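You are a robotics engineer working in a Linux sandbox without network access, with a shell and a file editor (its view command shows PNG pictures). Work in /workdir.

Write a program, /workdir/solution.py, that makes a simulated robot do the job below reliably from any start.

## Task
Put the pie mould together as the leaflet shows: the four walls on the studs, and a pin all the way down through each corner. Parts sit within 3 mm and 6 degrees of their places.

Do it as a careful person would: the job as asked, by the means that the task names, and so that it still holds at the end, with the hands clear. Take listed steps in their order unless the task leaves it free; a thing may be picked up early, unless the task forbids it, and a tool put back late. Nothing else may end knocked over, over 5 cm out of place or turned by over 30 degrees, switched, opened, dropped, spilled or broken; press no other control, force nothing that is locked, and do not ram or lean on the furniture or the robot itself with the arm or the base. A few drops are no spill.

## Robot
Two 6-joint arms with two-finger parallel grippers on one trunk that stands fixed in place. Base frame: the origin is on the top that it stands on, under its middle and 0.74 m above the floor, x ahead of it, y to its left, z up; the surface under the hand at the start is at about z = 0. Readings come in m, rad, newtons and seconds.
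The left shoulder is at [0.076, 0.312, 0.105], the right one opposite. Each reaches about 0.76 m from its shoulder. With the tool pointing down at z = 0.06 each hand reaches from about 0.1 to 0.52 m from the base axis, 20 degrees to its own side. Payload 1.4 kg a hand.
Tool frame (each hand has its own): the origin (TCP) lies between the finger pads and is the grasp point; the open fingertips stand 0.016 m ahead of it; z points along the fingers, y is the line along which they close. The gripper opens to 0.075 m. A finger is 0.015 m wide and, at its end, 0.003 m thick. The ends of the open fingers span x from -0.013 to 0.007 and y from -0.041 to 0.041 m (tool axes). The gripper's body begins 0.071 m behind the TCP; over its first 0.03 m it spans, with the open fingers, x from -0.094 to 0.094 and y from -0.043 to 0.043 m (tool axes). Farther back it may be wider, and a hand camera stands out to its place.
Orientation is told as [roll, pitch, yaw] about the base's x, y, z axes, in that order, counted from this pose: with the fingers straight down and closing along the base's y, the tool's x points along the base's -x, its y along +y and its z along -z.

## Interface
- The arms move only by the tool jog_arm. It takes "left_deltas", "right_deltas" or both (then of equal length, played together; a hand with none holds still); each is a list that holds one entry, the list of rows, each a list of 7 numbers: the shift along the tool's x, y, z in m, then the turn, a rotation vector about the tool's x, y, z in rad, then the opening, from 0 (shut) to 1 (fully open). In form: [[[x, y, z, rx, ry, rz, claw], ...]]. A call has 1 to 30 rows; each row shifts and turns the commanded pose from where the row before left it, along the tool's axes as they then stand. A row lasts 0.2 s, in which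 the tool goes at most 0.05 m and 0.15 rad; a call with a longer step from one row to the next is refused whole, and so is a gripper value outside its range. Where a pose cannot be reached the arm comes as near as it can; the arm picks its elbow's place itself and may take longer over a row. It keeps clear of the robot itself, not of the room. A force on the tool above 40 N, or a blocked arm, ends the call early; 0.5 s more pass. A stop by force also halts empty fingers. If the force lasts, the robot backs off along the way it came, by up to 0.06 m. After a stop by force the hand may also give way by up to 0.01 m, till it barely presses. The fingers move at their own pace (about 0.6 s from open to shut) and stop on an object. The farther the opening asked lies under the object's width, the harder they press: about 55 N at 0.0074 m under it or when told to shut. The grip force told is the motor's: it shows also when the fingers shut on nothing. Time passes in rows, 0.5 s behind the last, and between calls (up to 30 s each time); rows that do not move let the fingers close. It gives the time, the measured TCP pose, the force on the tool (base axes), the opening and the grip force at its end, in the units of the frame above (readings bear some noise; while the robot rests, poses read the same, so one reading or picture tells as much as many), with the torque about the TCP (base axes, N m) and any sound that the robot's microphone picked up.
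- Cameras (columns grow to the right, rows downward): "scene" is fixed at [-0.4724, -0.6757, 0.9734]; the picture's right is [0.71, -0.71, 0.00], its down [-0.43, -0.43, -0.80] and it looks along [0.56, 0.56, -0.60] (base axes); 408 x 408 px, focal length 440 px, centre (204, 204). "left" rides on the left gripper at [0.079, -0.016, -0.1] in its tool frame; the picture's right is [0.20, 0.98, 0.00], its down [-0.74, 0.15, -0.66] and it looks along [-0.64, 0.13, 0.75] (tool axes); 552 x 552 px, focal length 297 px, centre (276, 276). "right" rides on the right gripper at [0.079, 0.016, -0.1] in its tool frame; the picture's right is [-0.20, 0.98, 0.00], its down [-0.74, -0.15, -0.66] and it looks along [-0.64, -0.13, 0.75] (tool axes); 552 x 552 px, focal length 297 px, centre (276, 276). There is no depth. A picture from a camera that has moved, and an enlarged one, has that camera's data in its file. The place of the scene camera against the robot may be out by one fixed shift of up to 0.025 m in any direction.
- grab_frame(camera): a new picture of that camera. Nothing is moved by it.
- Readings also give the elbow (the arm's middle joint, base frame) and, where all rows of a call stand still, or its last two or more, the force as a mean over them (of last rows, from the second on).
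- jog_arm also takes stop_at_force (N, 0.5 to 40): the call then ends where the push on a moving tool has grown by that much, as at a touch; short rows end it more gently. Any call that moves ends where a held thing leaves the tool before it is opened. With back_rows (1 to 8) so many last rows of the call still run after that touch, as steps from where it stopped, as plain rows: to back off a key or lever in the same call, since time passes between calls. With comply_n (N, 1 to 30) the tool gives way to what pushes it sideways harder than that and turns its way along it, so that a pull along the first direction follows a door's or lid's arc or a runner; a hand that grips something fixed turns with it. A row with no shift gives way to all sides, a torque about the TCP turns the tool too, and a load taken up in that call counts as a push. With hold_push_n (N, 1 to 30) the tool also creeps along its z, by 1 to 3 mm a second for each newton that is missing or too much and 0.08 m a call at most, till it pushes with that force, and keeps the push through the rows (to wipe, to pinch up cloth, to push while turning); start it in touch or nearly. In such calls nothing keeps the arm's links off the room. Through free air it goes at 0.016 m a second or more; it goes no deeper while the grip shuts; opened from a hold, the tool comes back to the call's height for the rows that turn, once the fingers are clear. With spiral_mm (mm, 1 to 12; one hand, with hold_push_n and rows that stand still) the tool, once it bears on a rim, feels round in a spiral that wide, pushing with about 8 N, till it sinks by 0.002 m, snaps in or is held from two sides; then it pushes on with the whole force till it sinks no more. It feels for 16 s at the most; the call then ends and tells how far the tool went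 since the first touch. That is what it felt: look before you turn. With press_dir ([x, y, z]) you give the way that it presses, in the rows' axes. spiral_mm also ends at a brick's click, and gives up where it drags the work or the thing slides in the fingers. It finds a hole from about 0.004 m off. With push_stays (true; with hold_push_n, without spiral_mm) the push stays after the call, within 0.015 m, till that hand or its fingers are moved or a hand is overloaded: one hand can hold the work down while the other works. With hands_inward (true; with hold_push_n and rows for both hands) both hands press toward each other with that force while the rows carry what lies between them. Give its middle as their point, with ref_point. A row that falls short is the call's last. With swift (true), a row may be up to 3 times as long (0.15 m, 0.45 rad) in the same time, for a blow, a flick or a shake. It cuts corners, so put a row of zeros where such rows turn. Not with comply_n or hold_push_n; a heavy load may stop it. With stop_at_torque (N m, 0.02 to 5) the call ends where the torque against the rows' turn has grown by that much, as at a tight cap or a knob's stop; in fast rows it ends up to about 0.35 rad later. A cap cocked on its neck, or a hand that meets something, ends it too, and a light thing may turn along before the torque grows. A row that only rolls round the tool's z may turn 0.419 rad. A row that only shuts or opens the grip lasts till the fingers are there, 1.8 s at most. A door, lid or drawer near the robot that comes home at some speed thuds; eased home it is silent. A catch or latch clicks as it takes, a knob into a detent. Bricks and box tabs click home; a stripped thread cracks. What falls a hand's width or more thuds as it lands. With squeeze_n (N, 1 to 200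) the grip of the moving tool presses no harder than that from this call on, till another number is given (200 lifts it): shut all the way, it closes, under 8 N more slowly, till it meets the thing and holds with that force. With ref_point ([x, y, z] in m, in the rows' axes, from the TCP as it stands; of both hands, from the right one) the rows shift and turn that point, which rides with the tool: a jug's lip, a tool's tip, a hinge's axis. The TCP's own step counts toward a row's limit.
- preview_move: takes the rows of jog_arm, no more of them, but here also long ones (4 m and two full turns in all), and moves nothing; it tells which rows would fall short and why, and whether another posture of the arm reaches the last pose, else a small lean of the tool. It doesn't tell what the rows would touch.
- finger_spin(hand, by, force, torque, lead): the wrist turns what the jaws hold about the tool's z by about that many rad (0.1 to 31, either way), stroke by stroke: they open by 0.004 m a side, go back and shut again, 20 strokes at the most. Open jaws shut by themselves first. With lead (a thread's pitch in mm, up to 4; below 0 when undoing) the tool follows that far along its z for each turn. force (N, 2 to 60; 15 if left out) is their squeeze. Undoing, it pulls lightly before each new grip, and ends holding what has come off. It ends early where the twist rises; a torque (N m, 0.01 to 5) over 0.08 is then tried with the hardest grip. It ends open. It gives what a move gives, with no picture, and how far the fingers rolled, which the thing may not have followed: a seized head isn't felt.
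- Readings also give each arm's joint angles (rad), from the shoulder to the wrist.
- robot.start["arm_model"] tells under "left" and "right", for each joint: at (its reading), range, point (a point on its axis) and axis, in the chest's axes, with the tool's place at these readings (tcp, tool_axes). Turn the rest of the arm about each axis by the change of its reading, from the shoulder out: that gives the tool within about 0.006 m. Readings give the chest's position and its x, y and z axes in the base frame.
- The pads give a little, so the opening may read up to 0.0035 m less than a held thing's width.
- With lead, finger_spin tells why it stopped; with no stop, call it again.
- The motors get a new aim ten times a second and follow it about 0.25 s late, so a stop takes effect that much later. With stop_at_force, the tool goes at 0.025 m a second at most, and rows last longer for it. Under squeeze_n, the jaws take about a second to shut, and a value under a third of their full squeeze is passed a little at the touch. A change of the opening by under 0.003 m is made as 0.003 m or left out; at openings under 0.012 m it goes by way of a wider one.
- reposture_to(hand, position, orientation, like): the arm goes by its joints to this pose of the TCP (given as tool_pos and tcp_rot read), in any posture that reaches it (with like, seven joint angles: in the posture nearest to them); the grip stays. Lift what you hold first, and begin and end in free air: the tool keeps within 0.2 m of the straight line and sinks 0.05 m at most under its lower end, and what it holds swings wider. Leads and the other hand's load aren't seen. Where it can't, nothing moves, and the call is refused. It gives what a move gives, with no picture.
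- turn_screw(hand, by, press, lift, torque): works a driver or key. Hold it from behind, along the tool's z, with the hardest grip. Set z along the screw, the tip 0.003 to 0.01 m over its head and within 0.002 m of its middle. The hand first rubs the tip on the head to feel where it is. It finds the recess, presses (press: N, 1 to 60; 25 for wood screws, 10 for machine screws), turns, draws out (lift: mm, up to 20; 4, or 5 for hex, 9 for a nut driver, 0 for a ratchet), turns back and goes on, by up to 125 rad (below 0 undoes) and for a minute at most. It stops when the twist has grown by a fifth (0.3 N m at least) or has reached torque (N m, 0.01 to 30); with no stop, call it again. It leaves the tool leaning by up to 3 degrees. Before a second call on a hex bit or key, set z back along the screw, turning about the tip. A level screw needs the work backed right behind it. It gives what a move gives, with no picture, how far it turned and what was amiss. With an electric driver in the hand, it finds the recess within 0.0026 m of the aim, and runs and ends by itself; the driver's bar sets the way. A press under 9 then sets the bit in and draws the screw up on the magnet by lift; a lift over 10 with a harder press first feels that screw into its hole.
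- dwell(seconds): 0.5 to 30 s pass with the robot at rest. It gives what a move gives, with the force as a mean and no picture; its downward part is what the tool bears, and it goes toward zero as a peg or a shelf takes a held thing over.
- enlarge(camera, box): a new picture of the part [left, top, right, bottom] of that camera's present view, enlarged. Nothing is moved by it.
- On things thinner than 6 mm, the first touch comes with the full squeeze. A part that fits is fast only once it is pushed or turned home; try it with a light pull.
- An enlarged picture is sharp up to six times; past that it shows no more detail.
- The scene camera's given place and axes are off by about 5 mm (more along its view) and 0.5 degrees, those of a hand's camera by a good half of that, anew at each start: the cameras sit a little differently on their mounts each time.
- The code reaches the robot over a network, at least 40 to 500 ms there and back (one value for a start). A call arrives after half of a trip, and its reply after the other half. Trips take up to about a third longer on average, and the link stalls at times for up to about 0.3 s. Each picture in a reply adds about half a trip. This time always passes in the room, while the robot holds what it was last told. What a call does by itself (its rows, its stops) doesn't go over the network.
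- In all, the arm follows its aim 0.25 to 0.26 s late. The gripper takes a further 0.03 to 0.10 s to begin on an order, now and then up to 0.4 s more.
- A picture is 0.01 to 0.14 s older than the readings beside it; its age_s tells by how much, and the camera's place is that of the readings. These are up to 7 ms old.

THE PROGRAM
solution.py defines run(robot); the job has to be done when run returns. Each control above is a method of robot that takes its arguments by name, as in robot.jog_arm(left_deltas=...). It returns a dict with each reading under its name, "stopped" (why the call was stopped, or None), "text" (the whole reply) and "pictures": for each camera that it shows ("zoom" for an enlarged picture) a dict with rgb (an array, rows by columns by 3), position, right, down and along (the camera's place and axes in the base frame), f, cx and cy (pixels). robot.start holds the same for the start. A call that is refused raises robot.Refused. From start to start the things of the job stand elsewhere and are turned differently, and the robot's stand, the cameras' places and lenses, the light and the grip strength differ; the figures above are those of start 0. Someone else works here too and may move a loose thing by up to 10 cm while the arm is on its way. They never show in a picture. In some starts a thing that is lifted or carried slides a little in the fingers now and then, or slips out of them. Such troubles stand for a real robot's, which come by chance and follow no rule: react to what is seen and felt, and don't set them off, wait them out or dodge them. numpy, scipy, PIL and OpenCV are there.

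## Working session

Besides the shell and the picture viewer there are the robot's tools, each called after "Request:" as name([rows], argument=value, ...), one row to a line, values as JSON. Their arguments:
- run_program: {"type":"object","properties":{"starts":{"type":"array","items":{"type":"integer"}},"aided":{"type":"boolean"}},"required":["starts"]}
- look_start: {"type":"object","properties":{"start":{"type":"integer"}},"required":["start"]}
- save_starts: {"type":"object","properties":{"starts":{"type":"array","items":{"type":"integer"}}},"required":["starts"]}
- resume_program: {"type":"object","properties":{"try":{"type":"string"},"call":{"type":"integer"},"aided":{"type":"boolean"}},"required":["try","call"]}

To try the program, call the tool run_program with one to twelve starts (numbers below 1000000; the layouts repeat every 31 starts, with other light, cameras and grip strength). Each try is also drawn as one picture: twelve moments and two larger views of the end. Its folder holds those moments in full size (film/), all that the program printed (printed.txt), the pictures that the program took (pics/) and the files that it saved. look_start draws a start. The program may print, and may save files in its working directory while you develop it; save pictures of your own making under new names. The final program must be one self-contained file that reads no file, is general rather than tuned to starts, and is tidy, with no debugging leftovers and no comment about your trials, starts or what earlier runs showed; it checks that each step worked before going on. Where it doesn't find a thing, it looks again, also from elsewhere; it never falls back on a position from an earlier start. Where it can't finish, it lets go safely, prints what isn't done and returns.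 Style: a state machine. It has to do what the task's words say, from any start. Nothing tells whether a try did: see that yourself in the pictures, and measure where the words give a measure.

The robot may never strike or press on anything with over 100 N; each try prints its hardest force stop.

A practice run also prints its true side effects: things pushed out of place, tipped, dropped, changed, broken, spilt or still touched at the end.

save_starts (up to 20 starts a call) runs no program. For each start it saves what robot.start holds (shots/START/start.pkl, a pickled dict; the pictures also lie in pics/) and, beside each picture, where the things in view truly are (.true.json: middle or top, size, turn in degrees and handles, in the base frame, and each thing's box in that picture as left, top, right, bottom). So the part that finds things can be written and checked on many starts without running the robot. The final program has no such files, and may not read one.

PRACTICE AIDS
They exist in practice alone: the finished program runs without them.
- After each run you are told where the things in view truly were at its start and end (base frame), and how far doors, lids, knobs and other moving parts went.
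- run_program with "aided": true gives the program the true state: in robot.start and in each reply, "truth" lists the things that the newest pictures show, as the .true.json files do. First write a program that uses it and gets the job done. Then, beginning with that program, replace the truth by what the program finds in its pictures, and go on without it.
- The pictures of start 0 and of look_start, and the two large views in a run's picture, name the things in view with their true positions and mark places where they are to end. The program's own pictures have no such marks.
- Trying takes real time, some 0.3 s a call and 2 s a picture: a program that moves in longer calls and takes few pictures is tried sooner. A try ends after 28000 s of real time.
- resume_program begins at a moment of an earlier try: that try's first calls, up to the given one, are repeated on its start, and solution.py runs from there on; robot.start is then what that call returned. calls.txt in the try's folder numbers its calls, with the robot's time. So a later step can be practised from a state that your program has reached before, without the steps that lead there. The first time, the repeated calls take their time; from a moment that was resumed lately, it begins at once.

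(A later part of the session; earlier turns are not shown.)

```bash
cd /workdir; cat src/g_plan.py
```

```text
# ------------------------------------------------------------------ ways to hold the parts

@dataclass(eq=False)
class Grip:
    """The tool's pose in a part's frame. Only an upright grip can put the part in its place."""
    pose: np.ndarray
    opening: float
    cost: float
    upright: bool = False
    grounded: bool = False  # the fingertips go down until they touch what the part lies on
    width: float = 3 * MM

    @property
    def doubt(self):
        """How far a part may be off in this grip; flat pads leave it free in their plane only."""
        loose = spread((2.5, 1.5, 4), (7, 4, 3)) if self.grounded else spread((2.5, 0.7, 2.5), (0.6, 3, 0.6))
        return transfer(loose, self.pose)

    def flat(self, T):
        """The part's pose in the tool's frame that is nearest to T and lies flat on the pads."""
        return from_twist(to_twist(T @ self.pose) * (1, 0, 1, 0, 1, 0)) @ inv(self.pose)


def tool_on(point, fingers, closing, lean):
    """A tool pose in a part's frame (mm), leaning by so many degrees in the plane of its pads."""
    axes = np.transpose([np.cross(closing, fingers), closing, fingers])
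    return pose(Rotation.from_matrix(axes), np.multiply(point, MM)) @ turn(Y, lean * DEG)


def wall_grips(shape, places):
    """By the rim from above; for a lying wall, by the flange or from foot to rim."""
    grips, tip = [], shift(z=-16 * MM)
    for x, way in product(places, (-1, 1)):
        for lean, depth, opening in product((15, 0, -15, -30, -45), (26, 19), (0.034, 0.018)):
            T = tool_on((x, 0.4, WALL_TOP - depth * np.cos(lean * DEG)), (0, 0, -1), (0, way, 0), lean)
            cost = abs(x) / 60 + abs(lean) / 45 + (26 - depth) / 20 + (0.034 - opening) * 50
            grips.append(Grip(T @ tip, opening, cost, upright=True))
        for lean, opening in product((0, -20, 15), (0.024, 0.014)):
            T = tool_on((x, 4.5, 1.5), (0, -1, 0), (0, 0, way), lean)
            grips.append(Grip(T @ tip, opening, abs(x) / 60 + abs(lean) / 30 + (0.024 - opening) * 60))
        for side, roll, depth, lean in product((-1, 1), (0, 5, 10), (0, 3, 6), (0, -20)):
            T = tool_on((x, 0.8 + side * depth, WALL_TOP), (0, side, 0), (0, 0, way), lean)
            rim = shift(x * MM, 0, WALL_TOP * MM)
            T = rim @ turn(X, side * roll * DEG) @ shift(z=-WALL_TOP * MM / 2) @ inv(rim) @ T
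            cost = 0.6 + abs(x) / 60 + abs(lean) / 30 + (6 - depth) / 6 + abs(roll - 5 * (side + 1)) / 20
            grips.append(Grip(T @ tip, FULL_OPENING, cost, grounded=True, width=WALL_TOP * MM))
    return [grip for grip in grips if knuckle_room(shape, grip) > 3.5 * MM]


def knuckle_room(shape, grip):
    balls = carry(grip.pose, np.vstack([finger_balls(grip.opening), finger_balls(grip.width)]))
    return (shape.distance(balls[:, :3], [2, 3, 5, 6]) - balls[:, 3]).min()


def ring_grips(closing, opening, width, cost):
    """From above, with the fingers closing along this axis of the ring."""
    grips = []
    for way, lean in product((-1, 1), (15, 0, -15, -30, -45)):
        T = tool_on((0, 0, abs(lean) / 20), (0, 0, -1), way * np.eye(3)[closing], lean)
        grips.append(Grip(T @ shift(2.5 * MM, 0, -8.5 * MM), opening, cost + abs(lean) / 45 + 0.5 * (lean > 0),
                          upright=True, width=width))
    return grips


def pin_grips():
    """By the ring's faces; for a lying pin, by the shaft."""
    grips = ring_grips(Y, 0.026, 3 * MM, 0)
    for way, side, lean, z, opening in product((-1, 1), (-1, 1), (0, -20), (-27, -40, -53), (0.03, 0.014)):
        T = tool_on((0, side * 0.5, z), (0, side, 0), (way, 0, 0), lean) @ shift(z=-16 * MM)
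        grips.append(Grip(T, opening, abs(lean) / 30 - (z + 27) / 40 + (0.03 - opening) * 40, grounded=True))
    return grips


GRIPS = {LONG_WALL: wall_grips(LONG_WALL, (-40, -20, 0, 20, 40)),
         SHORT_WALL: wall_grips(SHORT_WALL, (-14, -7, 0, 7, 14)), PIN: pin_grips()}
TURNING_GRIPS = ring_grips(Y, 0.026, 3 * MM, 0) + ring_grips(X, 0.044, 0.023, 5)


# ------------------------------------------------------------------ planning

REST = np.array([0.8, -0.5, 1.85, 1.45, 0, 0])
POLE_RADIUS, LINK_MARGIN, OTHER_ARM_MARGIN, ROUTE_MARGIN = 0.055, 0.012, 0.03, 0.025
STAND_OFF, RELEASE = 0.05, 0.02
SIDESTEP = 0.006  # a short wall comes down so far outside its place, to clear the long walls' ends
DETOUR, SPUN = 10.0, 4.0  # costs of a new grip on the way, and of a ring that has to be turned later
LIFT = {LONG_WALL: 0.055, SHORT_WALL: 0.055, PIN: 0.065}
# Heights over its place at which a part arrives, and from which it goes straight down.
HOVER = {LONG_WALL: 0.07, SHORT_WALL: 0.08, PIN: 0.085}
APPROACH = {LONG_WALL: 0.034, SHORT_WALL: 0.052, PIN: 0.078}


def mirrored(arm, q):
    return q * (arm.side, 1, 1, 1, arm.side, arm.side)


def spin_cost(shape, place):
    """0, except for a pin whose ring doesn't lie along the mould as in the leaflet."""
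    across = abs(np.sin(heading(place)))
    return SPUN + 2 * across if shape is PIN and across > 0.09 else 0


def backed(T, *shares):
    """The tool drawn back along its fingers by shares of the stand-off, along a new first axis."""
    return np.array([T @ shift(z=-share * STAND_OFF) for share in shares])


def tipped(arm, tools):
    """Tool poses, tipped outward by up to 12 degrees where elbow or wrist would be near their limits."""
    x, y, z = np.moveaxis(tools[..., :3, 3], -1, 0)
    hinges = shift(x, y, z) @ turn(Z, np.arctan2(y - arm.side * SHOULDER[Y], x - SHOULDER[X]))
    for _ in range(4):
        q = arm.solve(tools)
        easy = (q[..., 2] > JOINT_LOW[2] + 0.15) & (q[..., 3] < JOINT_HIGH[3] - 0.04)
        tools = hinges @ turn(Y, np.where(easy, 0, -3 * DEG)) @ inv(hinges) @ tools
    return tools


def pick_way(arm, shape, tools, upright=False):
    """The tool at the grip, near it, at its stand-off and lifted; a standing wall can tip along."""
    way = np.array([*backed(tools, 0, 0.64, 1), shift(z=LIFT[shape]) @ tools])
    if shape in WALLS:
        way = tipped(arm, way)
        way[0] = np.where(np.array(upright)[..., None, None], way[0], tools)
    return way


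def ball_gaps(balls, others):
    """For each of the balls, the distance to the nearest of the others."""
    low, high = (others[:, :3] - others[:, 3:]).min(0), (others[:, :3] + others[:, 3:]).max(0)
    gaps = norm(balls[..., :3] - np.clip(balls[..., :3], low, high)) - balls[..., 3]
    near = gaps < 0.05
    gaps[near] = (cdist(balls[near][:, :3], others[:, :3]) - others[:, 3]).min(1) - balls[near][:, 3]
    return gaps


def body_gaps(balls, bodies):
    """For each set of balls, its distances to the table and to each of the bodies."""
    gaps = [balls[..., Z]]
    for body in bodies:
        own = apply(inv(body.pose), balls[..., :3].reshape(-1, 3)).reshape(balls[..., :3].shape)
        gaps.append(norm(own - np.clip(own, *body.shape.extent)))
        near = gaps[-1] - balls[..., 3] < 0.04
        gaps[-1][near] = body.shape.distance(own[near])
    return np.stack([(gap - balls[..., 3]).min(-1) for gap in gaps], -1)


def strain(postures):
    """Cost of going through postures (first axis) near the joints' limits."""
    room = np.maximum(joint_room(postures).min(0), 0)
    return np.where(room > 0.005, 1.5 * np.exp(-room / 0.1) + 6 * np.exp(-room / 0.012), np.inf)


def squeeze(gap, least):
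    """Cost of passing so near to something."""
    return np.where(gap > least, 2 * np.exp(-np.maximum(gap - least, 0) / 0.004), np.inf)


@dataclass
class Step:
    """Which arm takes which part, by which grip, to which slot."""
    cost: float
    part: Body
    slot: int
    arm: Arm
    grip: Grip
    setbacks: int = 0


class Planner:
    """Chooses grips, places and viewpoints, and finds free ways between postures."""

    def __init__(self, scene):
        self.scene, self.rig, self.rng = scene, scene.rig, scene.rng
        self.daring = 0.0  # by how much the fingers' margins are cut where nothing else will do
        self.caution = 0.0  # how much more room the robot has shown that it wants around itself
        self.dislike = {grip: 0.0 for grips in GRIPS.values() for grip in grips}

    def discourage(self, shape, failed):
        """Make a grip that has failed dearer, and those like it."""
        for grip in GRIPS[shape]:
            far, angle = size_of(inv(failed.pose) @ grip.pose)
            self.dislike[grip] += 0.7 * np.exp(-far / 0.02 - angle / 0.3)

    def own_gaps(self, arm, postures, hand):
        """For each posture, how far the hand is from its own upper arm and foot."""
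        balls = arm_balls(arm.side, postures, hand)
        upper, hand = balls[:, None, :len(UPPER_ARM)], balls[:, LINK_BALLS:]
        foot = norm(hand[..., :3] - (SHOULDER[X], SHOULDER[Y] * arm.side, FOOT_HEIGHT)) - FOOT_RADIUS
        upper = (norm(hand[:, :, None, :3] - upper[..., :3]) - upper[..., 3]).min(2)
        return (np.minimum(foot, upper) - hand[..., 3]).min(1, initial=1) - self.caution

    def each_gap(self, arm, postures, hand, bodies, others=None):
        """For each posture, how far arm and hand are from each body, the robot and other balls."""
        balls = arm.balls(postures, hand)
        balls[:, :LINK_BALLS, 3] += LINK_MARGIN
        balls = balls[:, len(UPPER_ARM):]
        robot = norm(balls[..., :2]) - balls[..., 3] - POLE_RADIUS
        if others is not None:
            robot = np.minimum(robot, ball_gaps(balls, others))
        return np.c_[body_gaps(balls, bodies), robot.min(1), self.own_gaps(arm, postures, hand[::2])]

    def gaps(self, arm, postures, *obstacles):
        return self.each_gap(arm, postures, *obstacles).min(1)

    def volume(self, arm, postures=None):
        """Balls that fill an arm, as it stands or in any of the postures."""
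        balls = arm.balls(arm.q[None] if postures is None else postures, arm.hand())
        balls[:, :LINK_BALLS, 3] += OTHER_ARM_MARGIN + self.caution
        return balls.reshape(-1, 4)

    def route(self, arm, goal):
        """Postures that lead to the goal through free air."""
        start, hand, others = self.rig.aimed(arm), arm.hand(), self.volume(self.rig.other(arm))
        bodies, ends = self.scene.besides(arm.load), np.array([start, goal])
        tools, end_gaps = forward(arm.side, ends), self.each_gap(arm, ends, hand, bodies, others)
        nodes = np.vstack([
            *inverse(arm.side, np.array([shift(z=0.04) @ tools, shift(z=0.09) @ tools, tools @ shift(z=-0.06)])),
            ends - (0, 0.3, 0, 0, 0, 0), ends - (0, 0, 0.3, 0.3, 0, 0),
            np.where((1, 0, 0, 0, 1, 1), ends, REST), mirrored(arm, REST),
            np.linspace(start, goal, 50) + self.rng.normal((0, -0.2, -0.1, 0, 0, 0), 0.35, (50, 6))])
        nodes = nodes[joint_room(nodes) > 0.03]
        nodes = np.vstack([ends, nodes[self.gaps(arm, nodes, hand, bodies, others) > ROUTE_MARGIN]])
        lengths = cdist(*[nodes * (3, 3, 2.5, 1.5, 1.5, 0.8)] * 2)

        @lru_cache(None)
        def boldness(i, j):
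            """0 if the stretch keeps its full margin, 1 if it keeps a small one, else 2."""
            postures = np.linspace(nodes[i], nodes[j], int(lengths[i, j] / 0.08) + 3)
            away = norm(forward(arm.side, postures)[:, None, :3, 3] - tools[:, :3, 3])[..., None]
            gaps = self.each_gap(arm, postures, hand, bodies, others)
            full = np.minimum(ROUTE_MARGIN, (np.minimum(end_gaps, 0.8 * end_gaps) - MM + 0.2 * away).min(1))
            small = np.minimum(ROUTE_MARGIN / 2, (end_gaps - 4 * MM + 0.05 * away).min(1))
            return 0 if (gaps > full).all() else 1 if (gaps > small).all() else 2

        paths = [(0, *stops, 1) for count in range(3) for stops in permutations(range(2, len(nodes)), count)]
        paths.sort(key=lambda path: lengths[path[:-1], path[1:]].sum())
        for allowed, path in product((0, 1), paths):
            if all(boldness(i, j) <= allowed for i, j in zip(path, path[1:])):
                return nodes[list(path[1:])]
        raise NoWay(f'the {arm.name} arm has no free way')

    def _passage(self, arm, tools, openings, least, bodies):
        """Cost of each of several ways (tool poses along the first axis) that keep the least gaps."""
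        postures, other = arm.solve(tools), self.rig.other(arm)
        costs, parked = strain(postures), self.volume(other, mirrored(other, REST)[None])
        openings, least = np.broadcast_to(openings, costs.shape), np.broadcast_to(least, tools.shape[:2])
        for opening in set(openings[costs < np.inf]):
            these = np.flatnonzero((costs < np.inf) & (openings == opening))
            hand, some = hand_balls(arm.side, opening), postures[:, these].reshape(-1, 6)
            gaps = self.gaps(arm, some, hand, bodies, parked).reshape(len(tools), -1)
            own = self.own_gaps(arm, some, hand).reshape(len(tools), -1).min(0)
            tight = squeeze(gaps + self.daring, least[:, these]) * np.where(least[:, these] > 0, 1, 0.2)
            costs[these] += tight.max(0) + 8 * np.exp(-own / 0.009)
        return costs

    def pick_costs(self, arm, part, at):
        """For each of the part's grips, the cost of picking it up from this pose."""
        grips = GRIPS[part.shape]
        tools = at @ np.array([grip.pose for grip in grips])
        ways = pick_way(arm, part.shape, tools, [grip.upright for grip in grips])
        # Fingertips may touch what the part lies on, but shortly before they have to be free.
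        ways = np.insert(ways, 1, ways[0] @ shift(z=-0.01), 0)
        least = np.full(ways.shape[:2], 1.5 * MM)
        least[0, [grip.grounded for grip in grips]] = -2 * MM
        costs = self._passage(arm, ways, [grip.opening for grip in grips], least, self.scene.besides(part))
        # The hand's camera stands to one side of the fingers, and should see a wall's flange.
        blind = [grip.upright and part.shape in WALLS and grip.pose[Y, Y] * arm.side > 0 for grip in grips]
        costs += np.array([grip.cost + self.dislike[grip] for grip in grips]) + 0.2 * np.array(blind)
        costs += 10 * norm((ways[0] - tools)[:, :3, Z])
        return np.where(tools[:, Z, Z] < -0.5, costs, np.inf)

    def put_costs(self, arm, part, holds, places, opening=RELEASE, least=2 * MM):
        """Costs of putting a part at places, with the tool at holds in its frame (broadcast)."""
        aside = places @ shift(y=SIDESTEP * (part.shape is SHORT_WALL)) @ holds
        ways = np.array([*backed(places @ holds, 0, 1), shift(z=APPROACH[part.shape]) @ aside,
                         tipped(arm, shift(z=HOVER[part.shape]) @ aside)])
        size, ways = ways.shape[1:-2], ways.reshape(4, -1, 4, 4)
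        return self._passage(arm, ways, opening, least, self.scene.besides(part)).reshape(size)

    def slot_costs(self, arm, part, slot, holds):
        """The least cost for each of the holds, and the part's pose in the floor's frame for it."""
        places = SLOTS[part.shape][slot] @ (SPINS if part.shape is PIN else SPINS[:1])
        costs = self.put_costs(arm, part, holds[:, None], self.scene.floor.pose @ places)
        costs += np.array([spin_cost(part.shape, place) for place in places])
        return costs.min(1), places[costs.argmin(1)]

    def grip_costs(self, arm, part, slot):
        """For each of the part's grips, the cost of putting it into the slot."""
        grips = GRIPS[part.shape]
        upright = np.array([grip.upright for grip in grips])
        costs = np.full(len(grips), np.inf)
        costs[upright] = self.slot_costs(arm, part, slot, np.array([grip.pose for grip in grips])[upright])[0]
        return costs

    def steps(self, parts, slots):
        """For each part and slot the possible steps, cheapest first; some need a new grip on the way."""
        grips, steps = GRIPS[parts[0].shape], {pair: [] for pair in product(parts, slots)}
        detours = np.array([DETOUR if grip.upright else DETOUR + 3 for grip in grips])
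        for arm in self.rig.arms:
            puts = {slot: np.minimum(self.grip_costs(arm, parts[0], slot), detours) for slot in slots}
            picks = {part: self.pick_costs(arm, part, part.pose) for part in parts}
            for (part, slot), own in steps.items():
                own += [Step(cost, part, slot, arm, grip)
                        for cost, grip in zip(picks[part] + puts[slot], grips) if cost < np.inf]
                own.sort(key=lambda step: step.cost)
        return steps

    def next_step(self, parts, slots):
        """Share the slots out among the parts, and begin with the easiest."""
        for self.daring in (0, 2 * MM, 5 * MM):
            steps = self.steps(parts, slots)
            table = np.array([[min([99] + [step.cost for step in steps[part, slot]]) for slot in slots]
                              for part in parts])
            i, j = min(zip(*linear_sum_assignment(table)), key=lambda pair: table[pair])
            for step in steps[parts[i], slots[j]][:8]:
                if step.grip.upright or self.meeting(step, step.grip.pose):
                    return step
        raise Setback(f'no hand can get at the {NAMES[parts[0].shape]}')

    def turning(self, pin):
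        """The arm, the grip and the angle for the first of the turns that set a ring right, if any do."""
        angles = np.unique([*(np.linspace(0, np.pi, 13) - heading(pin.local) % np.pi), 0])
        options, tools = list(product(self.rig.arms, TURNING_GRIPS)), pin.pose @ turn(Z, angles)
        for self.daring in (0, 2 * MM):
            costs = np.array([grip.cost + self._passage(arm, backed(tools @ grip.pose, 0, 0.64, 1), grip.opening,
                                                        1.5 * MM, self.scene.besides(pin))
                              for arm, grip in options])
            turns = np.array([[costs[:, min(i, j):max(i, j) + 1].max(1) + 3 + abs(a - b)
                               for j, b in enumerate(angles)] for i, a in enumerate(angles)])
            remaining = np.r_[0, np.full(len(angles) - 2, np.inf), 0]
            for _ in range(2):
                remaining = np.minimum(remaining, (turns.min(2) + remaining).min(1))
            totals = turns[abs(angles).argmin()] + remaining[:, None]
            if totals.min() < np.inf:
                end, choice = np.unravel_index(totals.argmin(), totals.shape)
                return *options[choice], angles[end]
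        return None

    def meeting(self, step, hold):
        """A posture in which the step's arm can pass the part on, and the other hand's grip for it."""
        giver, taker, part = step.arm, self.rig.other(step.arm), step.part
        bodies, giving = self.scene.besides(part), hand_balls(giver.side, step.grip.width)
        leaving = carry(backed(hold, 0, 0.4), hand_balls(giver.side, step.grip.width + 0.012))
        leaving = np.vstack([carry(hold, giving), *leaving])
        laden = np.vstack([giving, carry(inv(hold), part.shape.balls)])
        postures = self.rng.uniform(JOINT_LOW, JOINT_HIGH, (60000, 6))
        places = giver.pose_at(postures) @ inv(hold)
        places = places[(abs(places[:, :3, 3] - (0.34, 0, 0.2)) < (0.14, 0.22, 0.1)).all(1)]
        places = places[strain(giver.solve(backed(places @ hold, 0, 1))) < np.inf]
        own = giver.solve(backed(places @ hold, 0, 1))
        clear = np.min([self.gaps(giver, postures, laden, bodies) for postures in own], 0) > 0.03
        places, own = places[clear], own[:, clear]
        effort, options = strain(own) + 5 * places[:, Z, 3], []
        for grip, put in zip(GRIPS[part.shape], self.grip_costs(taker, part, step.slot)):
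            if grip.upright:
                way = backed(grip.pose, 0, 0.4, 1)
                taking = [carry(way, hand_balls(taker.side, gap)) for gap in (grip.opening, grip.width)]
                cost = grip.cost + self.dislike[grip] + min(put, DETOUR)
                cost += squeeze(ball_gaps(np.array(taking), leaving).min(), 4 * MM)
                if cost < np.inf:
                    costs = cost + effort + strain(taker.solve(places @ way[:, None]))
                    options += [(costs[i], i, grip) for i in np.argsort(costs)[:20] if costs[i] < np.inf]
        failures = np.zeros(len(places))
        for _, i, grip in sorted(options, key=lambda option: option[0]):
            if failures[i] < 4:
                theirs, taking = taker.solve(backed(places[i] @ grip.pose, 0, 1)), hand_balls(taker.side, grip.opening)
                gaps = [self.gaps(giver, own[:, i], laden, [], taker.balls(theirs[0], taking)[:LINK_BALLS]),
                        self.gaps(taker, theirs, taking, bodies, giver.balls(own[0, i], giving)[:LINK_BALLS])]
                if np.min(gaps) > 0.03:
                    return own[0, i], grip
                failures[i] += 1
        return None

    def landing(self, arm):
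        """Where the held part comes to rest if the hand goes straight down."""
        drops = shift(z=-np.arange(0, 0.5, 2 * MM))
        gaps = body_gaps(carry(drops @ arm.pose, arm.hand()), self.scene.besides(arm.load)).min(1)
        return drops[np.argmax(gaps < 0)] @ arm.load.pose

    def free_posts(self, step):
        """Poses in which the held pin could stand in a post."""
        pins = [pin.pose[:3, 3] for pin in self.scene.every(PIN) if pin is not step.part]
        posts = [T for board in self.scene.every(*STANDS) for T in board.pose @ STANDS[board.shape]]
        posts = [T for T in posts if all(norm(T[:3, 3] - pin) > 0.02 for pin in pins)]
        return np.reshape([T @ SPINS for T in posts], (-1, 4, 4))

    def free_spots(self, step):
        """Poses in which the held part could rest on the table or a board."""
        part, hold = step.part, inv(step.part.local)
        rests = [resting(part.shape, tilt) for tilt in (0, *TILTS[part.shape], -TILTS[PIN][0])]
        rest = min(rests, key=lambda T: (T @ hold)[Z, Z])
        x, y, angle = self.rng.uniform((0.17, -0.42, 0), (0.5, 0.42, 2 * np.pi), (3000, 3)).T
        places = shift(x, y) @ turn(Z, angle) @ rest
        for board in self.scene.every(*STANDS):
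            on = (abs(apply(inv(board.pose) @ places, part.shape.corners)[..., :2]) < 0.12).all((1, 2))
            places[on, Z, 3] += board.pose[Z, 3] + BOARD_TOP * MM
        places = places[strain(step.arm.solve(places @ hold)[None]) < 0.5]
        nudges = [inv(rest) @ shift(0.012 * i, 0.012 * j, 5 * MM) @ rest for i, j in QUADRANTS]
        around = np.insert(np.vstack([apply(T, part.shape.points[::12]) for T in nudges]), 3, 0, 1)
        return places[body_gaps(carry(places, around), self.scene.besides(part)).min(1) > 2 * MM][:60]

    def spare_place(self, step):
        """Where to put the held part down, if possible so that a new grip can take it to its slot."""
        part = step.part
        puts = {arm: self.grip_costs(arm, part, step.slot) for arm in self.rig.arms}
        for offer in [self.free_posts] * (part.shape is PIN) + [self.free_spots]:
            places = offer(step)
            margins = (step.grip.opening, -8 * MM) if step.grip.grounded else ()
            costs = self.put_costs(step.arm, part, inv(part.local), places, *margins)
            for i in np.flatnonzero(costs < 1.5):
                anew = min((self.pick_costs(arm, part, places[i]) + puts[arm]).min() for arm in puts)
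                costs[i] += min(anew, 2 * DETOUR) - 3 * DETOUR
            if (costs < np.inf).any():
                return places[costs.argmin()]
        raise Setback(f'there is no room to put the {NAMES[part.shape]} down')

    def viewpoints(self, arm, bodies, points, keep_off=None, shun=()):
        """The postures from which the arm's camera best tells where the bodies are around the points."""
        other = self.rig.other(arm)
        samples = self.rng.uniform((0, 105, 0, 10, 0.17, -1), (360, 170, 360, 28, 0.42, 1), (16000, 6))
        around, down, roll, up, far, askance = samples.T
        cameras = (shift(*points.mean(0)) @ turn(Z, around * DEG) @ turn(Y, down * DEG) @ shift(z=-far)
                   @ turn(Z, roll * DEG) @ turn(Y, 28 * askance ** 3 * DEG) @ turn(X, -up * DEG))
        postures = arm.solve(cameras @ inv(arm.camera.local))
        usable = joint_room(postures) > 0.04
        for place in shun:
            usable &= norm(cameras[:, :3, 3] - place) > 0.12
        postures = postures[usable]
        travel = norm((postures - arm.q) * (1, 1, 1, 0.7, 0.7, 0.4))
        order, free = np.argsort(travel + askance[usable] ** 4 + self.rng.uniform(0, 2, len(travel))), []
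        obstacles = self.scene.besides(arm.load), self.volume(other, keep_off)
        while len(order) and len(free) < 25:
            some, order = order[:250], order[250:]
            free += list(some[self.gaps(arm, postures[some], arm.hand(), *obstacles) > 0.035])
        known = [np.linalg.inv(spread(4, 4)) + 0.3 * told * (other.load is not None)
                 for told in self.scene.foresee(other, other.q, bodies)]
        levers = [np.concatenate([np.tile(np.eye(3), (len(points), 1, 1)),
                                  np.cross(apply(inv(body.pose), points)[:, None], np.eye(3))], 2) for body in bodies]

        def doubt(i):
            told = self.scene.foresee(arm, postures[i], bodies)
            variances = [np.einsum('nij,jk,nik', J, np.linalg.inv(a + b), J) for J, a, b in zip(levers, known, told)]
            awkward = 2 * max(-0.5 - postures[i, 1], 0) + max(abs(postures[i, 0]) - 1.3, 0)
            return np.sqrt(variances).sum() * (1 + 0.08 * travel[i] + awkward)

        return postures[sorted(free[:45], key=doubt)[:6]]
```

```bash
cd /workdir; cat src/h_job.py
```

```text
# ------------------------------------------------------------------ the job, as a state machine

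SURVEY = np.array([(-0.8, -0.25, 1.75, 1.45, 0.0, 0.0), (-0.03, -0.22, 1.63, 1.4, 0.76, -1.82),
                   (0.79, -0.56, 2.08, 1.47, 0.76, -1.83), (0.95, -0.2, 1.76, 1.49, 0.61, -1.37),
                   (0.01, -0.29, 1.7, 1.48, -0.69, 1.58), (-0.31, -0.06, 1.67, 1.46, -0.69, 1.86),
                   (-0.92, -0.36, 1.52, 1.47, -0.32, 1.81)])
# Heights over its place at which a part is lined up by eye, each with how closely, and how it goes on down.
PAUSES = {LONG_WALL: [(0.018, 0.9 * MM)], SHORT_WALL: [(0.036, 1.8 * MM), (0.016, 0.9 * MM)],
          PIN: [(0.062, 1.2 * MM)]}
PRESS = 0.003
DESCENT = {LONG_WALL: (-PRESS,), SHORT_WALL: (-PRESS,), PIN: (0.038, 0.012, -PRESS)}
FINGER_POINTS = np.array([(0, 0, 0.016), (0.02, 0, 0), (-0.02, 0, 0)])
PATIENCE = 4  # setbacks with a part in the hand, before it is put down and taken anew
MOST_SETBACKS, MOST_STATES, MOST_TURNS = 25, 220, 4


class Job:
    """The states are the methods from survey to give_up; each returns the next one."""

    def __init__(self, robot):
        self.scene = Scene(robot)
        self.rig, self.belief, self.planner = self.scene.rig, self.scene.belief, Planner(self.scene)
        self.step, self.place, self.searches, self.turns = None, None, 0, Counter()

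    def run(self):
        state, passed, setbacks = self.survey, 0, 0
        while state and setbacks < MOST_SETBACKS + 4:
            if (passed > MOST_STATES or setbacks >= MOST_SETBACKS) and state != self.finish:
                state = self.give_up
            try:
                state, passed = state(), passed + 1
            except (Setback, self.rig.robot.Refused) as trouble:
                print(f'Setback in {state.__name__}: {trouble}.')
                self.planner.caution += 3 * MM * isinstance(trouble, Cramped)
                state, setbacks = self.recover, setbacks + 1
        undone = [f'{len(self.scene.free_slots(shape))} of {count} {NAMES[shape]}s'
                  for shape, count in NEEDED.items() if self.scene.free_slots(shape)]
        print('Not in place: ' + ', '.join(undone) if undone else 'The pie mould is put together.')
        if self.spun_pins():
            print(f'Rings that lie otherwise than in the leaflet: {len(self.spun_pins())}')

    def survey(self):
        """Look over the whole table with both hands' cameras, from other places each time."""
        arms, views = self.rig.arms, []
        if self.scene.bodies:
            for arm in arms:
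                self.park(arm)
        else:
            self.rig.play({arm: [arm.q - (0, 0.3, 0, 0, 0, 0)] for arm in arms})
        for arm in arms:
            self.rig.set_opening(arm, 0)
        for q in SURVEY + (REST - SURVEY) * self.scene.rng.uniform(0, 0.25 * min(self.searches, 1), SURVEY.shape):
            self.rig.play({arm: [mirrored(arm, q)] for arm in arms})
            views += [self.scene.capture(arm) for arm in arms]
        self.rig.play({arm: [mirrored(arm, REST)] for arm in arms})
        self.searches += 1
        self.scene.discover(views)
        return self.inspect if self.scene.fitted() else self.choose

    def choose(self):
        """Take the leaflet's steps in their order, but first clear the mould of loose parts."""
        missing, due = self.scene.missing(), self.scene.due()
        if missing and self.searches < 2:
            return self.survey
        if due is None:
            return self.turn_ring if any(self.turns[pin] < MOST_TURNS for pin in self.spun_pins()) else self.inspect
        loose = [part for part in self.scene.every(*NEEDED) if part.slot is None]
        parts = [part for part in loose if part.shape is due]
        if FLOOR in missing or not parts:
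            self.searches = 1
            raise Setback(f'a {NAMES[FLOOR if FLOOR in missing else due]} is not to be seen')
        parts = [part for part in loose if self.scene.in_mould(part)][:1] or parts
        self.step = self.planner.next_step(parts, self.scene.free_slots(parts[0].shape))
        return self.fetch

    def fetch(self):
        """Look closely at the part, take it and lift it."""
        part, arm = self.step.part, self.step.arm
        self.park(self.rig.other(arm))
        if not self.spot(arm, part, corners(part)):
            self.lose(part)
        self.step = self.planner.next_step([part], [self.step.slot])
        arm = self.step.arm
        self.park(self.rig.other(arm))
        self.grasp(arm, part, self.step.grip)
        lifted = pick_way(arm, part.shape, arm.pose)[-1]
        if part.shape is PIN and self.step.grip.upright:
            self.ease_out(arm, part)
        self.rig.glide(arm, lifted)
        return self.carry

    def carry(self):
        """See how the part sits in the fingers, and decide what the hand can do with it."""
        arm, part = self.step.arm, self.step.part
        seen = self.look(arm, [part], corners(part))[part].seen
        seen = seen or self.spot(self.rig.other(arm), part, corners(part))
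        if part.shape is not self.scene.due() or not (seen or part.shape is PIN):
            return self.set_aside
        if not self.step.grip.upright:
            return self.hand_over
        options = []
        for slot in self.scene.free_slots(part.shape):
            costs, places = self.planner.slot_costs(arm, part, slot, inv(part.local)[None])
            options.append((costs[0] + 5 * (slot != self.step.slot), slot, places[0]))
        cost, slot, self.place = min(options, key=lambda option: option[0])
        if cost == np.inf or (slot != self.step.slot and part.shape in WALLS and cost > DETOUR):
            return self.set_aside
        self.step.slot = slot
        return self.line_up

    def hand_over(self):
        """Pass a part that was lying to the other hand, which takes it from its top."""
        giver, part, width = self.step.arm, self.step.part, self.step.grip.width
        taker, meeting = self.rig.other(giver), self.planner.meeting(self.step, inv(part.local))
        if meeting is None:
            return self.set_aside
        posture, grip = meeting
        self.park(taker)
        self.travel(giver, posture)
        self.look(giver, [part])
        if not self.spot(taker, part, corners(part)):
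            return self.set_aside
        self.grasp(taker, part, grip)
        self.step.arm, self.step.grip = taker, grip
        self.let_go(giver, width + 0.016)
        self.park(giver)
        return self.carry

    def set_aside(self):
        """Put the part down on a free spot, to take it anew."""
        self.put_down()
        return self.choose

    def line_up(self):
        """Bring the part over its place and line it up there, watched by both cameras."""
        arm, part, floor = self.step.arm, self.step.part, self.scene.floor
        helper, (first, closely) = self.rig.other(arm), PAUSES[part.shape][0]
        guides = [floor] + (self.scene.hinge_walls(self.place) if part.shape is PIN else [])
        for wall in guides[1:]:
            self.belief.loosen(wall, SEATED[wall.shape] / 2)
        self.travel(arm, arm.solve(self.tool_over(HOVER[part.shape])))
        self.look(arm, guides + [part])
        if self.misalignment(HOVER[part.shape]) > 0.015:
            return self.carry
        self.rig.settle(arm, self.tool_over(APPROACH[part.shape]), self.aim_points(), 3 * MM)
        self.rig.settle(arm, self.tool_over(first), self.aim_points(), closely)
        lane = arm.solve(np.array([*backed(self.tool_over(0), 0, 1), self.tool_over(0.04)]))
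        if not self.spot(helper, part, apply(part.pose, AIM_POINTS[part.shape]), guides, lane):
            raise Setback(f'the {NAMES[part.shape]} is not to be seen in the fingers')
        self.look(arm, guides + [part], apply(part.pose, AIM_POINTS[part.shape]))
        for height, closely in PAUSES[part.shape]:
            self.align(height, closely, guides)
        if self.planner.put_costs(arm, part, inv(part.local), floor.pose @ self.place, least=-2 * MM) == np.inf:
            raise Setback(f'the {NAMES[part.shape]} has turned in the fingers')
        return self.lower

    def lower(self):
        """Lower the part into its place, and let go once it is down."""
        arm, part, floor = self.step.arm, self.step.part, self.scene.floor
        for height in DESCENT[part.shape]:
            self.descend(self.tool_over(height))
            if height == DESCENT[PIN][0]:
                self.watch_both([floor])
                if self.misalignment(height) > 0.006:
                    raise Setback('the pin has missed the hole')
        self.belief.loosen(floor, PUSHED / 150)
        if part.shape in WALLS:
            self.watch_both([floor])
            if self.scene.berth(part, floor, SLOTS[part.shape], 1.5) is None:
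                raise Setback(f'the {NAMES[part.shape]} does not sit on the studs')
        self.belief.put(part, floor, self.place, SEATED[part.shape])
        self.let_go(arm, RELEASE)
        return self.check

    def check(self):
        """See that the part sits in its place now that the fingers are off it."""
        part, helper = self.step.part, self.rig.other(self.step.arm)
        if not self.sitting(helper, [part]):
            self.examine(helper, part)
        part.slot = self.step.slot
        return self.choose

    def turn_ring(self):
        """Turn a pin in its hole, so that its ring lies along the mould as in the leaflet."""
        pin = min(self.spun_pins(), key=self.turns.__getitem__)
        self.turns[pin] += 1
        plan = self.planner.turning(pin)
        arm = plan[0] if plan else self.nearer_arm(pin)
        self.park(self.rig.other(arm))
        if not self.spot(arm, pin, corners(pin)):
            self.lose(pin)
        plan = self.planner.turning(pin)
        if not plan:
            return self.choose
        arm, grip, angle = plan
        self.park(self.rig.other(arm))
        self.reach_for(arm, pin, grip)
        for spin in np.linspace(0, angle, int(abs(angle) / 0.5) + 2)[1:]:
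            self.rig.glide(arm, shift(z=-PRESS) @ pin.pose @ turn(Z, spin) @ grip.pose)
        self.belief.put(pin, self.scene.floor, pin.local @ turn(Z, angle), SEATED[PIN])
        self.belief.loosen(self.scene.floor, PUSHED / 30)
        self.let_go(arm, grip.opening)
        self.spot(arm, pin, corners(pin))
        return self.choose

    def inspect(self):
        """Go over all fitted parts again."""
        doubtful = self.scene.fitted()
        for arm in self.rig.arms:
            if doubtful:
                self.park(self.rig.other(arm))
                self.watch(arm, doubtful, np.vstack([corners(part) for part in doubtful]))
                sitting = self.sitting(arm, doubtful)
                doubtful = [part for part in doubtful if part not in sitting]
        for part in doubtful:
            self.examine(self.nearer_arm(part), part)
        return self.choose if any(map(self.scene.free_slots, NEEDED)) else self.finish

    def finish(self):
        """Take the hands clear."""
        for arm in self.rig.arms:
            self.park(arm)

    def recover(self):
        """Get clear of everything, and go on with what the hands still hold."""
        self.get_clear()
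        if not any(arm.load for arm in self.rig.arms):
            return self.choose
        part, grip = self.step.part, self.step.grip
        self.belief.put(part, self.step.arm, grip.flat(part.local), grip.doubt)
        self.step.setbacks += 1
        if self.step.setbacks < PATIENCE:
            return self.carry
        self.planner.discourage(part.shape, grip)
        return self.set_aside

    def give_up(self):
        self.get_clear()
        if any(arm.load for arm in self.rig.arms):
            self.step.setbacks += PATIENCE
            self.put_down()
        return self.finish

    # Looks that the states share.

    def look(self, arm, bodies, points=None):
        """Take a picture, enlarged around the points, and fit the bodies in it."""
        view = self.scene.capture(arm, points)
        return {body: self.scene.observe(view, body) for body in bodies}

    def watch(self, arm, bodies, points, keep_off=None, shun=()):
        self.rig.set_opening(arm, 0)
        for posture in self.planner.viewpoints(arm, bodies, points, keep_off, shun):
            with suppress(NoWay):
                self.travel(arm, posture)
                break

    def spot(self, arm, part, points, guides=(), keep_off=None):
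        """Look at a part, from elsewhere too if need be, and tell whether it was seen."""
        bodies, shun = [*guides, part], []
        holder = [part.parent] if part.parent in self.scene.bodies and part.parent not in guides else []
        if part.shape is PIN and part.parent is None:
            holder = self.scene.boards_under(part)
        for attempt in range(3):
            self.watch(arm, bodies, points, keep_off, shun)
            if self.look(arm, holder + bodies, None if attempt == 1 else points)[part].seen:
                return True
            shun.append(arm.camera.pose[:3, 3])
        return False

    def watch_both(self, guides):
        arm, part = self.step.arm, self.step.part
        points = apply(part.pose, AIM_POINTS[part.shape])
        fits = [self.look(each, guides + [part], points) for each in (self.rig.other(arm), arm)]
        for body in (self.scene.floor, part):
            if not any(fit[body].seen for fit in fits):
                raise Setback(f'the {NAMES[body.shape]} is not where it should be')

    def sitting(self, arm, parts):
        """Those of the parts that a new picture shows all the way down in their places."""
        view = self.scene.capture(arm, np.vstack([corners(part) for part in parts]))
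        self.scene.observe(view, self.scene.floor)
        return [part for part in parts if self.scene.sits(view, part)]

    def examine(self, arm, part):
        """Look closely at a part that should sit in its place, from several sides if need be."""
        self.park(self.rig.other(arm))
        shun = []
        for _ in range(3):
            self.watch(arm, [self.scene.floor, part], corners(part), shun=shun)
            if self.sitting(arm, [part]):
                return
            shun.append(arm.camera.pose[:3, 3])
        part.slot = None
        self.belief.loosen(part, STUCK[part.shape] + ASKEW / 4)
        raise Setback(f'the {NAMES[part.shape]} does not sit in its place')

    def nearer_arm(self, part):
        return max(self.rig.arms, key=lambda arm: arm.side * part.pose[Y, 3])

    def spun_pins(self):
        return [part for part in self.scene.fitted() if spin_cost(part.shape, part.local)]

    def lose(self, part):
        self.scene.forget(part)
        self.searches = 0
        raise Setback(f'the {NAMES[part.shape]} is not where it was')

    # Moves that the states share.

    def tool_over(self, height):
        """The tool's pose with the held part at this height over its place."""
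        shape, aside = self.step.part.shape, (0, 0)
        if shape is SHORT_WALL and height > 0.03:
            aside = SIDESTEP * self.place[:2, Y]
        if shape is PIN:
            walls = [wall for wall in self.scene.hinge_walls(self.place) if wall.shape is SHORT_WALL or height < 0.03]
            aside = self.scene.lead_in(self.place, walls)
        T = self.scene.floor.pose @ shift(*aside, height) @ self.place @ inv(self.step.part.local)
        return tipped(self.step.arm, T) if height > APPROACH[shape] else T

    def align(self, height, closely, guides):
        """Move and look in turn, until the held part hangs right over its place."""
        name = NAMES[self.step.part.shape]
        for _ in range(5):
            if self.misalignment(height) > 0.015:
                raise Setback(f'the {name} or the mould has moved')
            if self.misalignment(height) < closely:
                return
            self.rig.settle(self.step.arm, self.tool_over(height), self.aim_points(), 0.65 * closely)
            self.watch_both(guides)
        if self.misalignment(height) > 2.2 * closely:
            raise Setback(f'the {name} does not line up')

    def descend(self, T):
        self.rig.glide(self.step.arm, T, 0.004)
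        if self.rig.miss(self.step.arm, T, self.aim_points())[:, Z].mean() > 0.008:
            raise Setback(f'the {NAMES[self.step.part.shape]} does not go down')

    def aim_points(self):
        return apply(self.step.part.local, AIM_POINTS[self.step.part.shape])

    def misalignment(self, height):
        return norm(self.rig.miss(self.step.arm, self.tool_over(height), self.aim_points())[:, :2]).max()

    def travel(self, arm, goal):
        """Go through free air, and send an idle other arm out of the way if need be."""
        if joint_room(goal) < 0:
            raise Setback(f'the {arm.name} arm cannot reach that far')
        self.rig.drop_trim(arm)
        other = self.rig.other(arm)
        may_yield = other.load is None and not np.array_equal(goal, mirrored(arm, REST))
        if may_yield and self.planner.gaps(arm, goal[None], arm.hand(), [], self.planner.volume(other)) < 0.03:
            self.park(other)
        try:
            path = self.planner.route(arm, goal)
        except NoWay:
            if not may_yield:
                raise
            self.park(other)
            path = self.planner.route(arm, goal)
        self.rig.play({arm: np.repeat(path, 2, 0)}, 0.6 if arm.load else 1.0)

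    def park(self, arm):
        if norm(self.rig.aimed(arm) - mirrored(arm, REST)) > 0.05:
            self.travel(arm, mirrored(arm, REST))

    def grasp(self, arm, part, grip):
        """Take the part over from where it rests, or from the other hand."""
        try:
            T = self.reach_for(arm, part, grip)
        except Setback:
            self.planner.discourage(part.shape, grip)
            raise
        self.belief.put(part, arm, grip.flat(inv(T) @ part.pose), grip.doubt)
        arm.load, self.rig.other(arm).load = part, None

    def reach_for(self, arm, part, grip):
        """Come at the part along the fingers, look once more, shut them on it and tell where."""
        self.rig.set_opening(arm, grip.opening)
        self.travel(arm, arm.solve(pick_way(arm, part.shape, part.pose @ grip.pose)[2]))
        fit = self.look(arm, [part])[part]
        T, near, stand_off, _ = pick_way(arm, part.shape, part.pose @ grip.pose, grip.upright)
        off = norm(self.rig.miss(arm, stand_off, FINGER_POINTS)).max()
        if off > 0.015 or (fit.count > 25 and fit.quality < 0.33):
            raise Setback(f'the {NAMES[part.shape]} has moved')
        self.rig.settle(arm, near, FINGER_POINTS, 1.5 * MM)
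        self.rig.glide(arm, T @ shift(z=PRESS * grip.grounded), 0.006)
        if not grip.grounded:
            self.rig.settle(arm, T, FINGER_POINTS, 1.2 * MM)
        with suppress(Setback):  # the other hand may lose the part just as this one takes it
            self.rig.grip(arm, 0)
        if not self.rig.holds(arm) or abs(self.rig.width[arm] - grip.width) > 5 * MM:
            self.let_go(arm, grip.opening)
            raise Setback(f'the fingers missed the {NAMES[part.shape]}')
        return T

    def ease_out(self, arm, pin):
        """Rock a pin as it rises; wedged in its hole, it would lift the board and weigh the arm down."""
        low, high = arm.pose, shift(z=0.022) @ arm.pose
        for attempt in range(3):
            if attempt:
                self.rig.glide(arm, low)
            self.rig.rock(arm, (pin.pose @ shift(z=-0.052))[:3, 3], 0.012)
            self.rig.glide(arm, high)
            if self.rig.miss(arm, high, FINGER_POINTS)[:, Z].mean() > -0.004:
                break

    def let_go(self, arm, opening):
        arm.load = None
        self.rig.grip(arm, opening)
        self.rig.glide(arm, arm.pose @ shift(z=-STAND_OFF))

    def put_down(self):
        """Put the held part on a free spot or, if that has failed again and again, right below."""
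        arm, part = self.step.arm, self.step.part
        if self.step.setbacks < 2 * PATIENCE:
            place = self.lower_aside(arm, part)
        else:
            place = self.planner.landing(arm)
            self.rig.glide(arm, shift(z=-PRESS) @ place @ inv(part.local), 0.004)
        self.belief.put(part, None, place, spread(2, 2))
        self.scene.seat(part)
        self.let_go(arm, self.step.grip.width + RELEASE)

    def lower_aside(self, arm, part):
        """Lower the held part onto a free spot or into a free post, and tell its pose there."""
        place = self.planner.spare_place(self.step)
        guide = min(self.scene.every(FLOOR, *STANDS), key=lambda body: norm((body.pose - place)[:2, 3]))
        place = inv(guide.pose) @ place

        def over(height):
            return shift(z=height) @ guide.pose @ place @ inv(part.local)

        self.travel(arm, arm.solve(tipped(arm, over(HOVER[part.shape]))))
        self.rig.settle(arm, over(0.045), self.aim_points(), 3 * MM)
        self.spot(self.rig.other(arm), part, corners(part), [guide], arm.solve(backed(over(0), 0, 1)))
        self.look(arm, [guide, part])
        self.rig.settle(arm, over(0.038), self.aim_points(), 1 * MM)
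        for height in (0.018, -PRESS):
            self.descend(over(height))
        return over(0) @ part.local

    def get_clear(self):
        """Open empty hands and draw them back, then lift what is held out of harm's way."""
        for arm in sorted(self.rig.arms, key=lambda arm: arm.load is not None):
            if arm.load and not self.rig.holds(arm):
                part, arm.load = arm.load, None
                self.lose(part)
            if arm.load is None and self.rig.holds(arm):
                self.rig.grip(arm, self.rig.width[arm] + RELEASE)
            with suppress(Setback):
                self.withdraw(arm)
                if self.rig.other(arm).load:
                    self.park(arm)

    def withdraw(self, arm):
        if self.planner.gaps(arm, arm.q[None], arm.hand(), self.scene.besides(arm.load)) < 0.012:
            ways = shift(z=np.array([0.07, 0.035])) @ arm.pose if arm.load else backed(arm.pose, 1, 0.5)
            for way in ways[joint_room(arm.solve(ways)) > 0.01][:1]:
                self.rig.glide(arm, way)


def run(robot):
    Job(robot).run()
```

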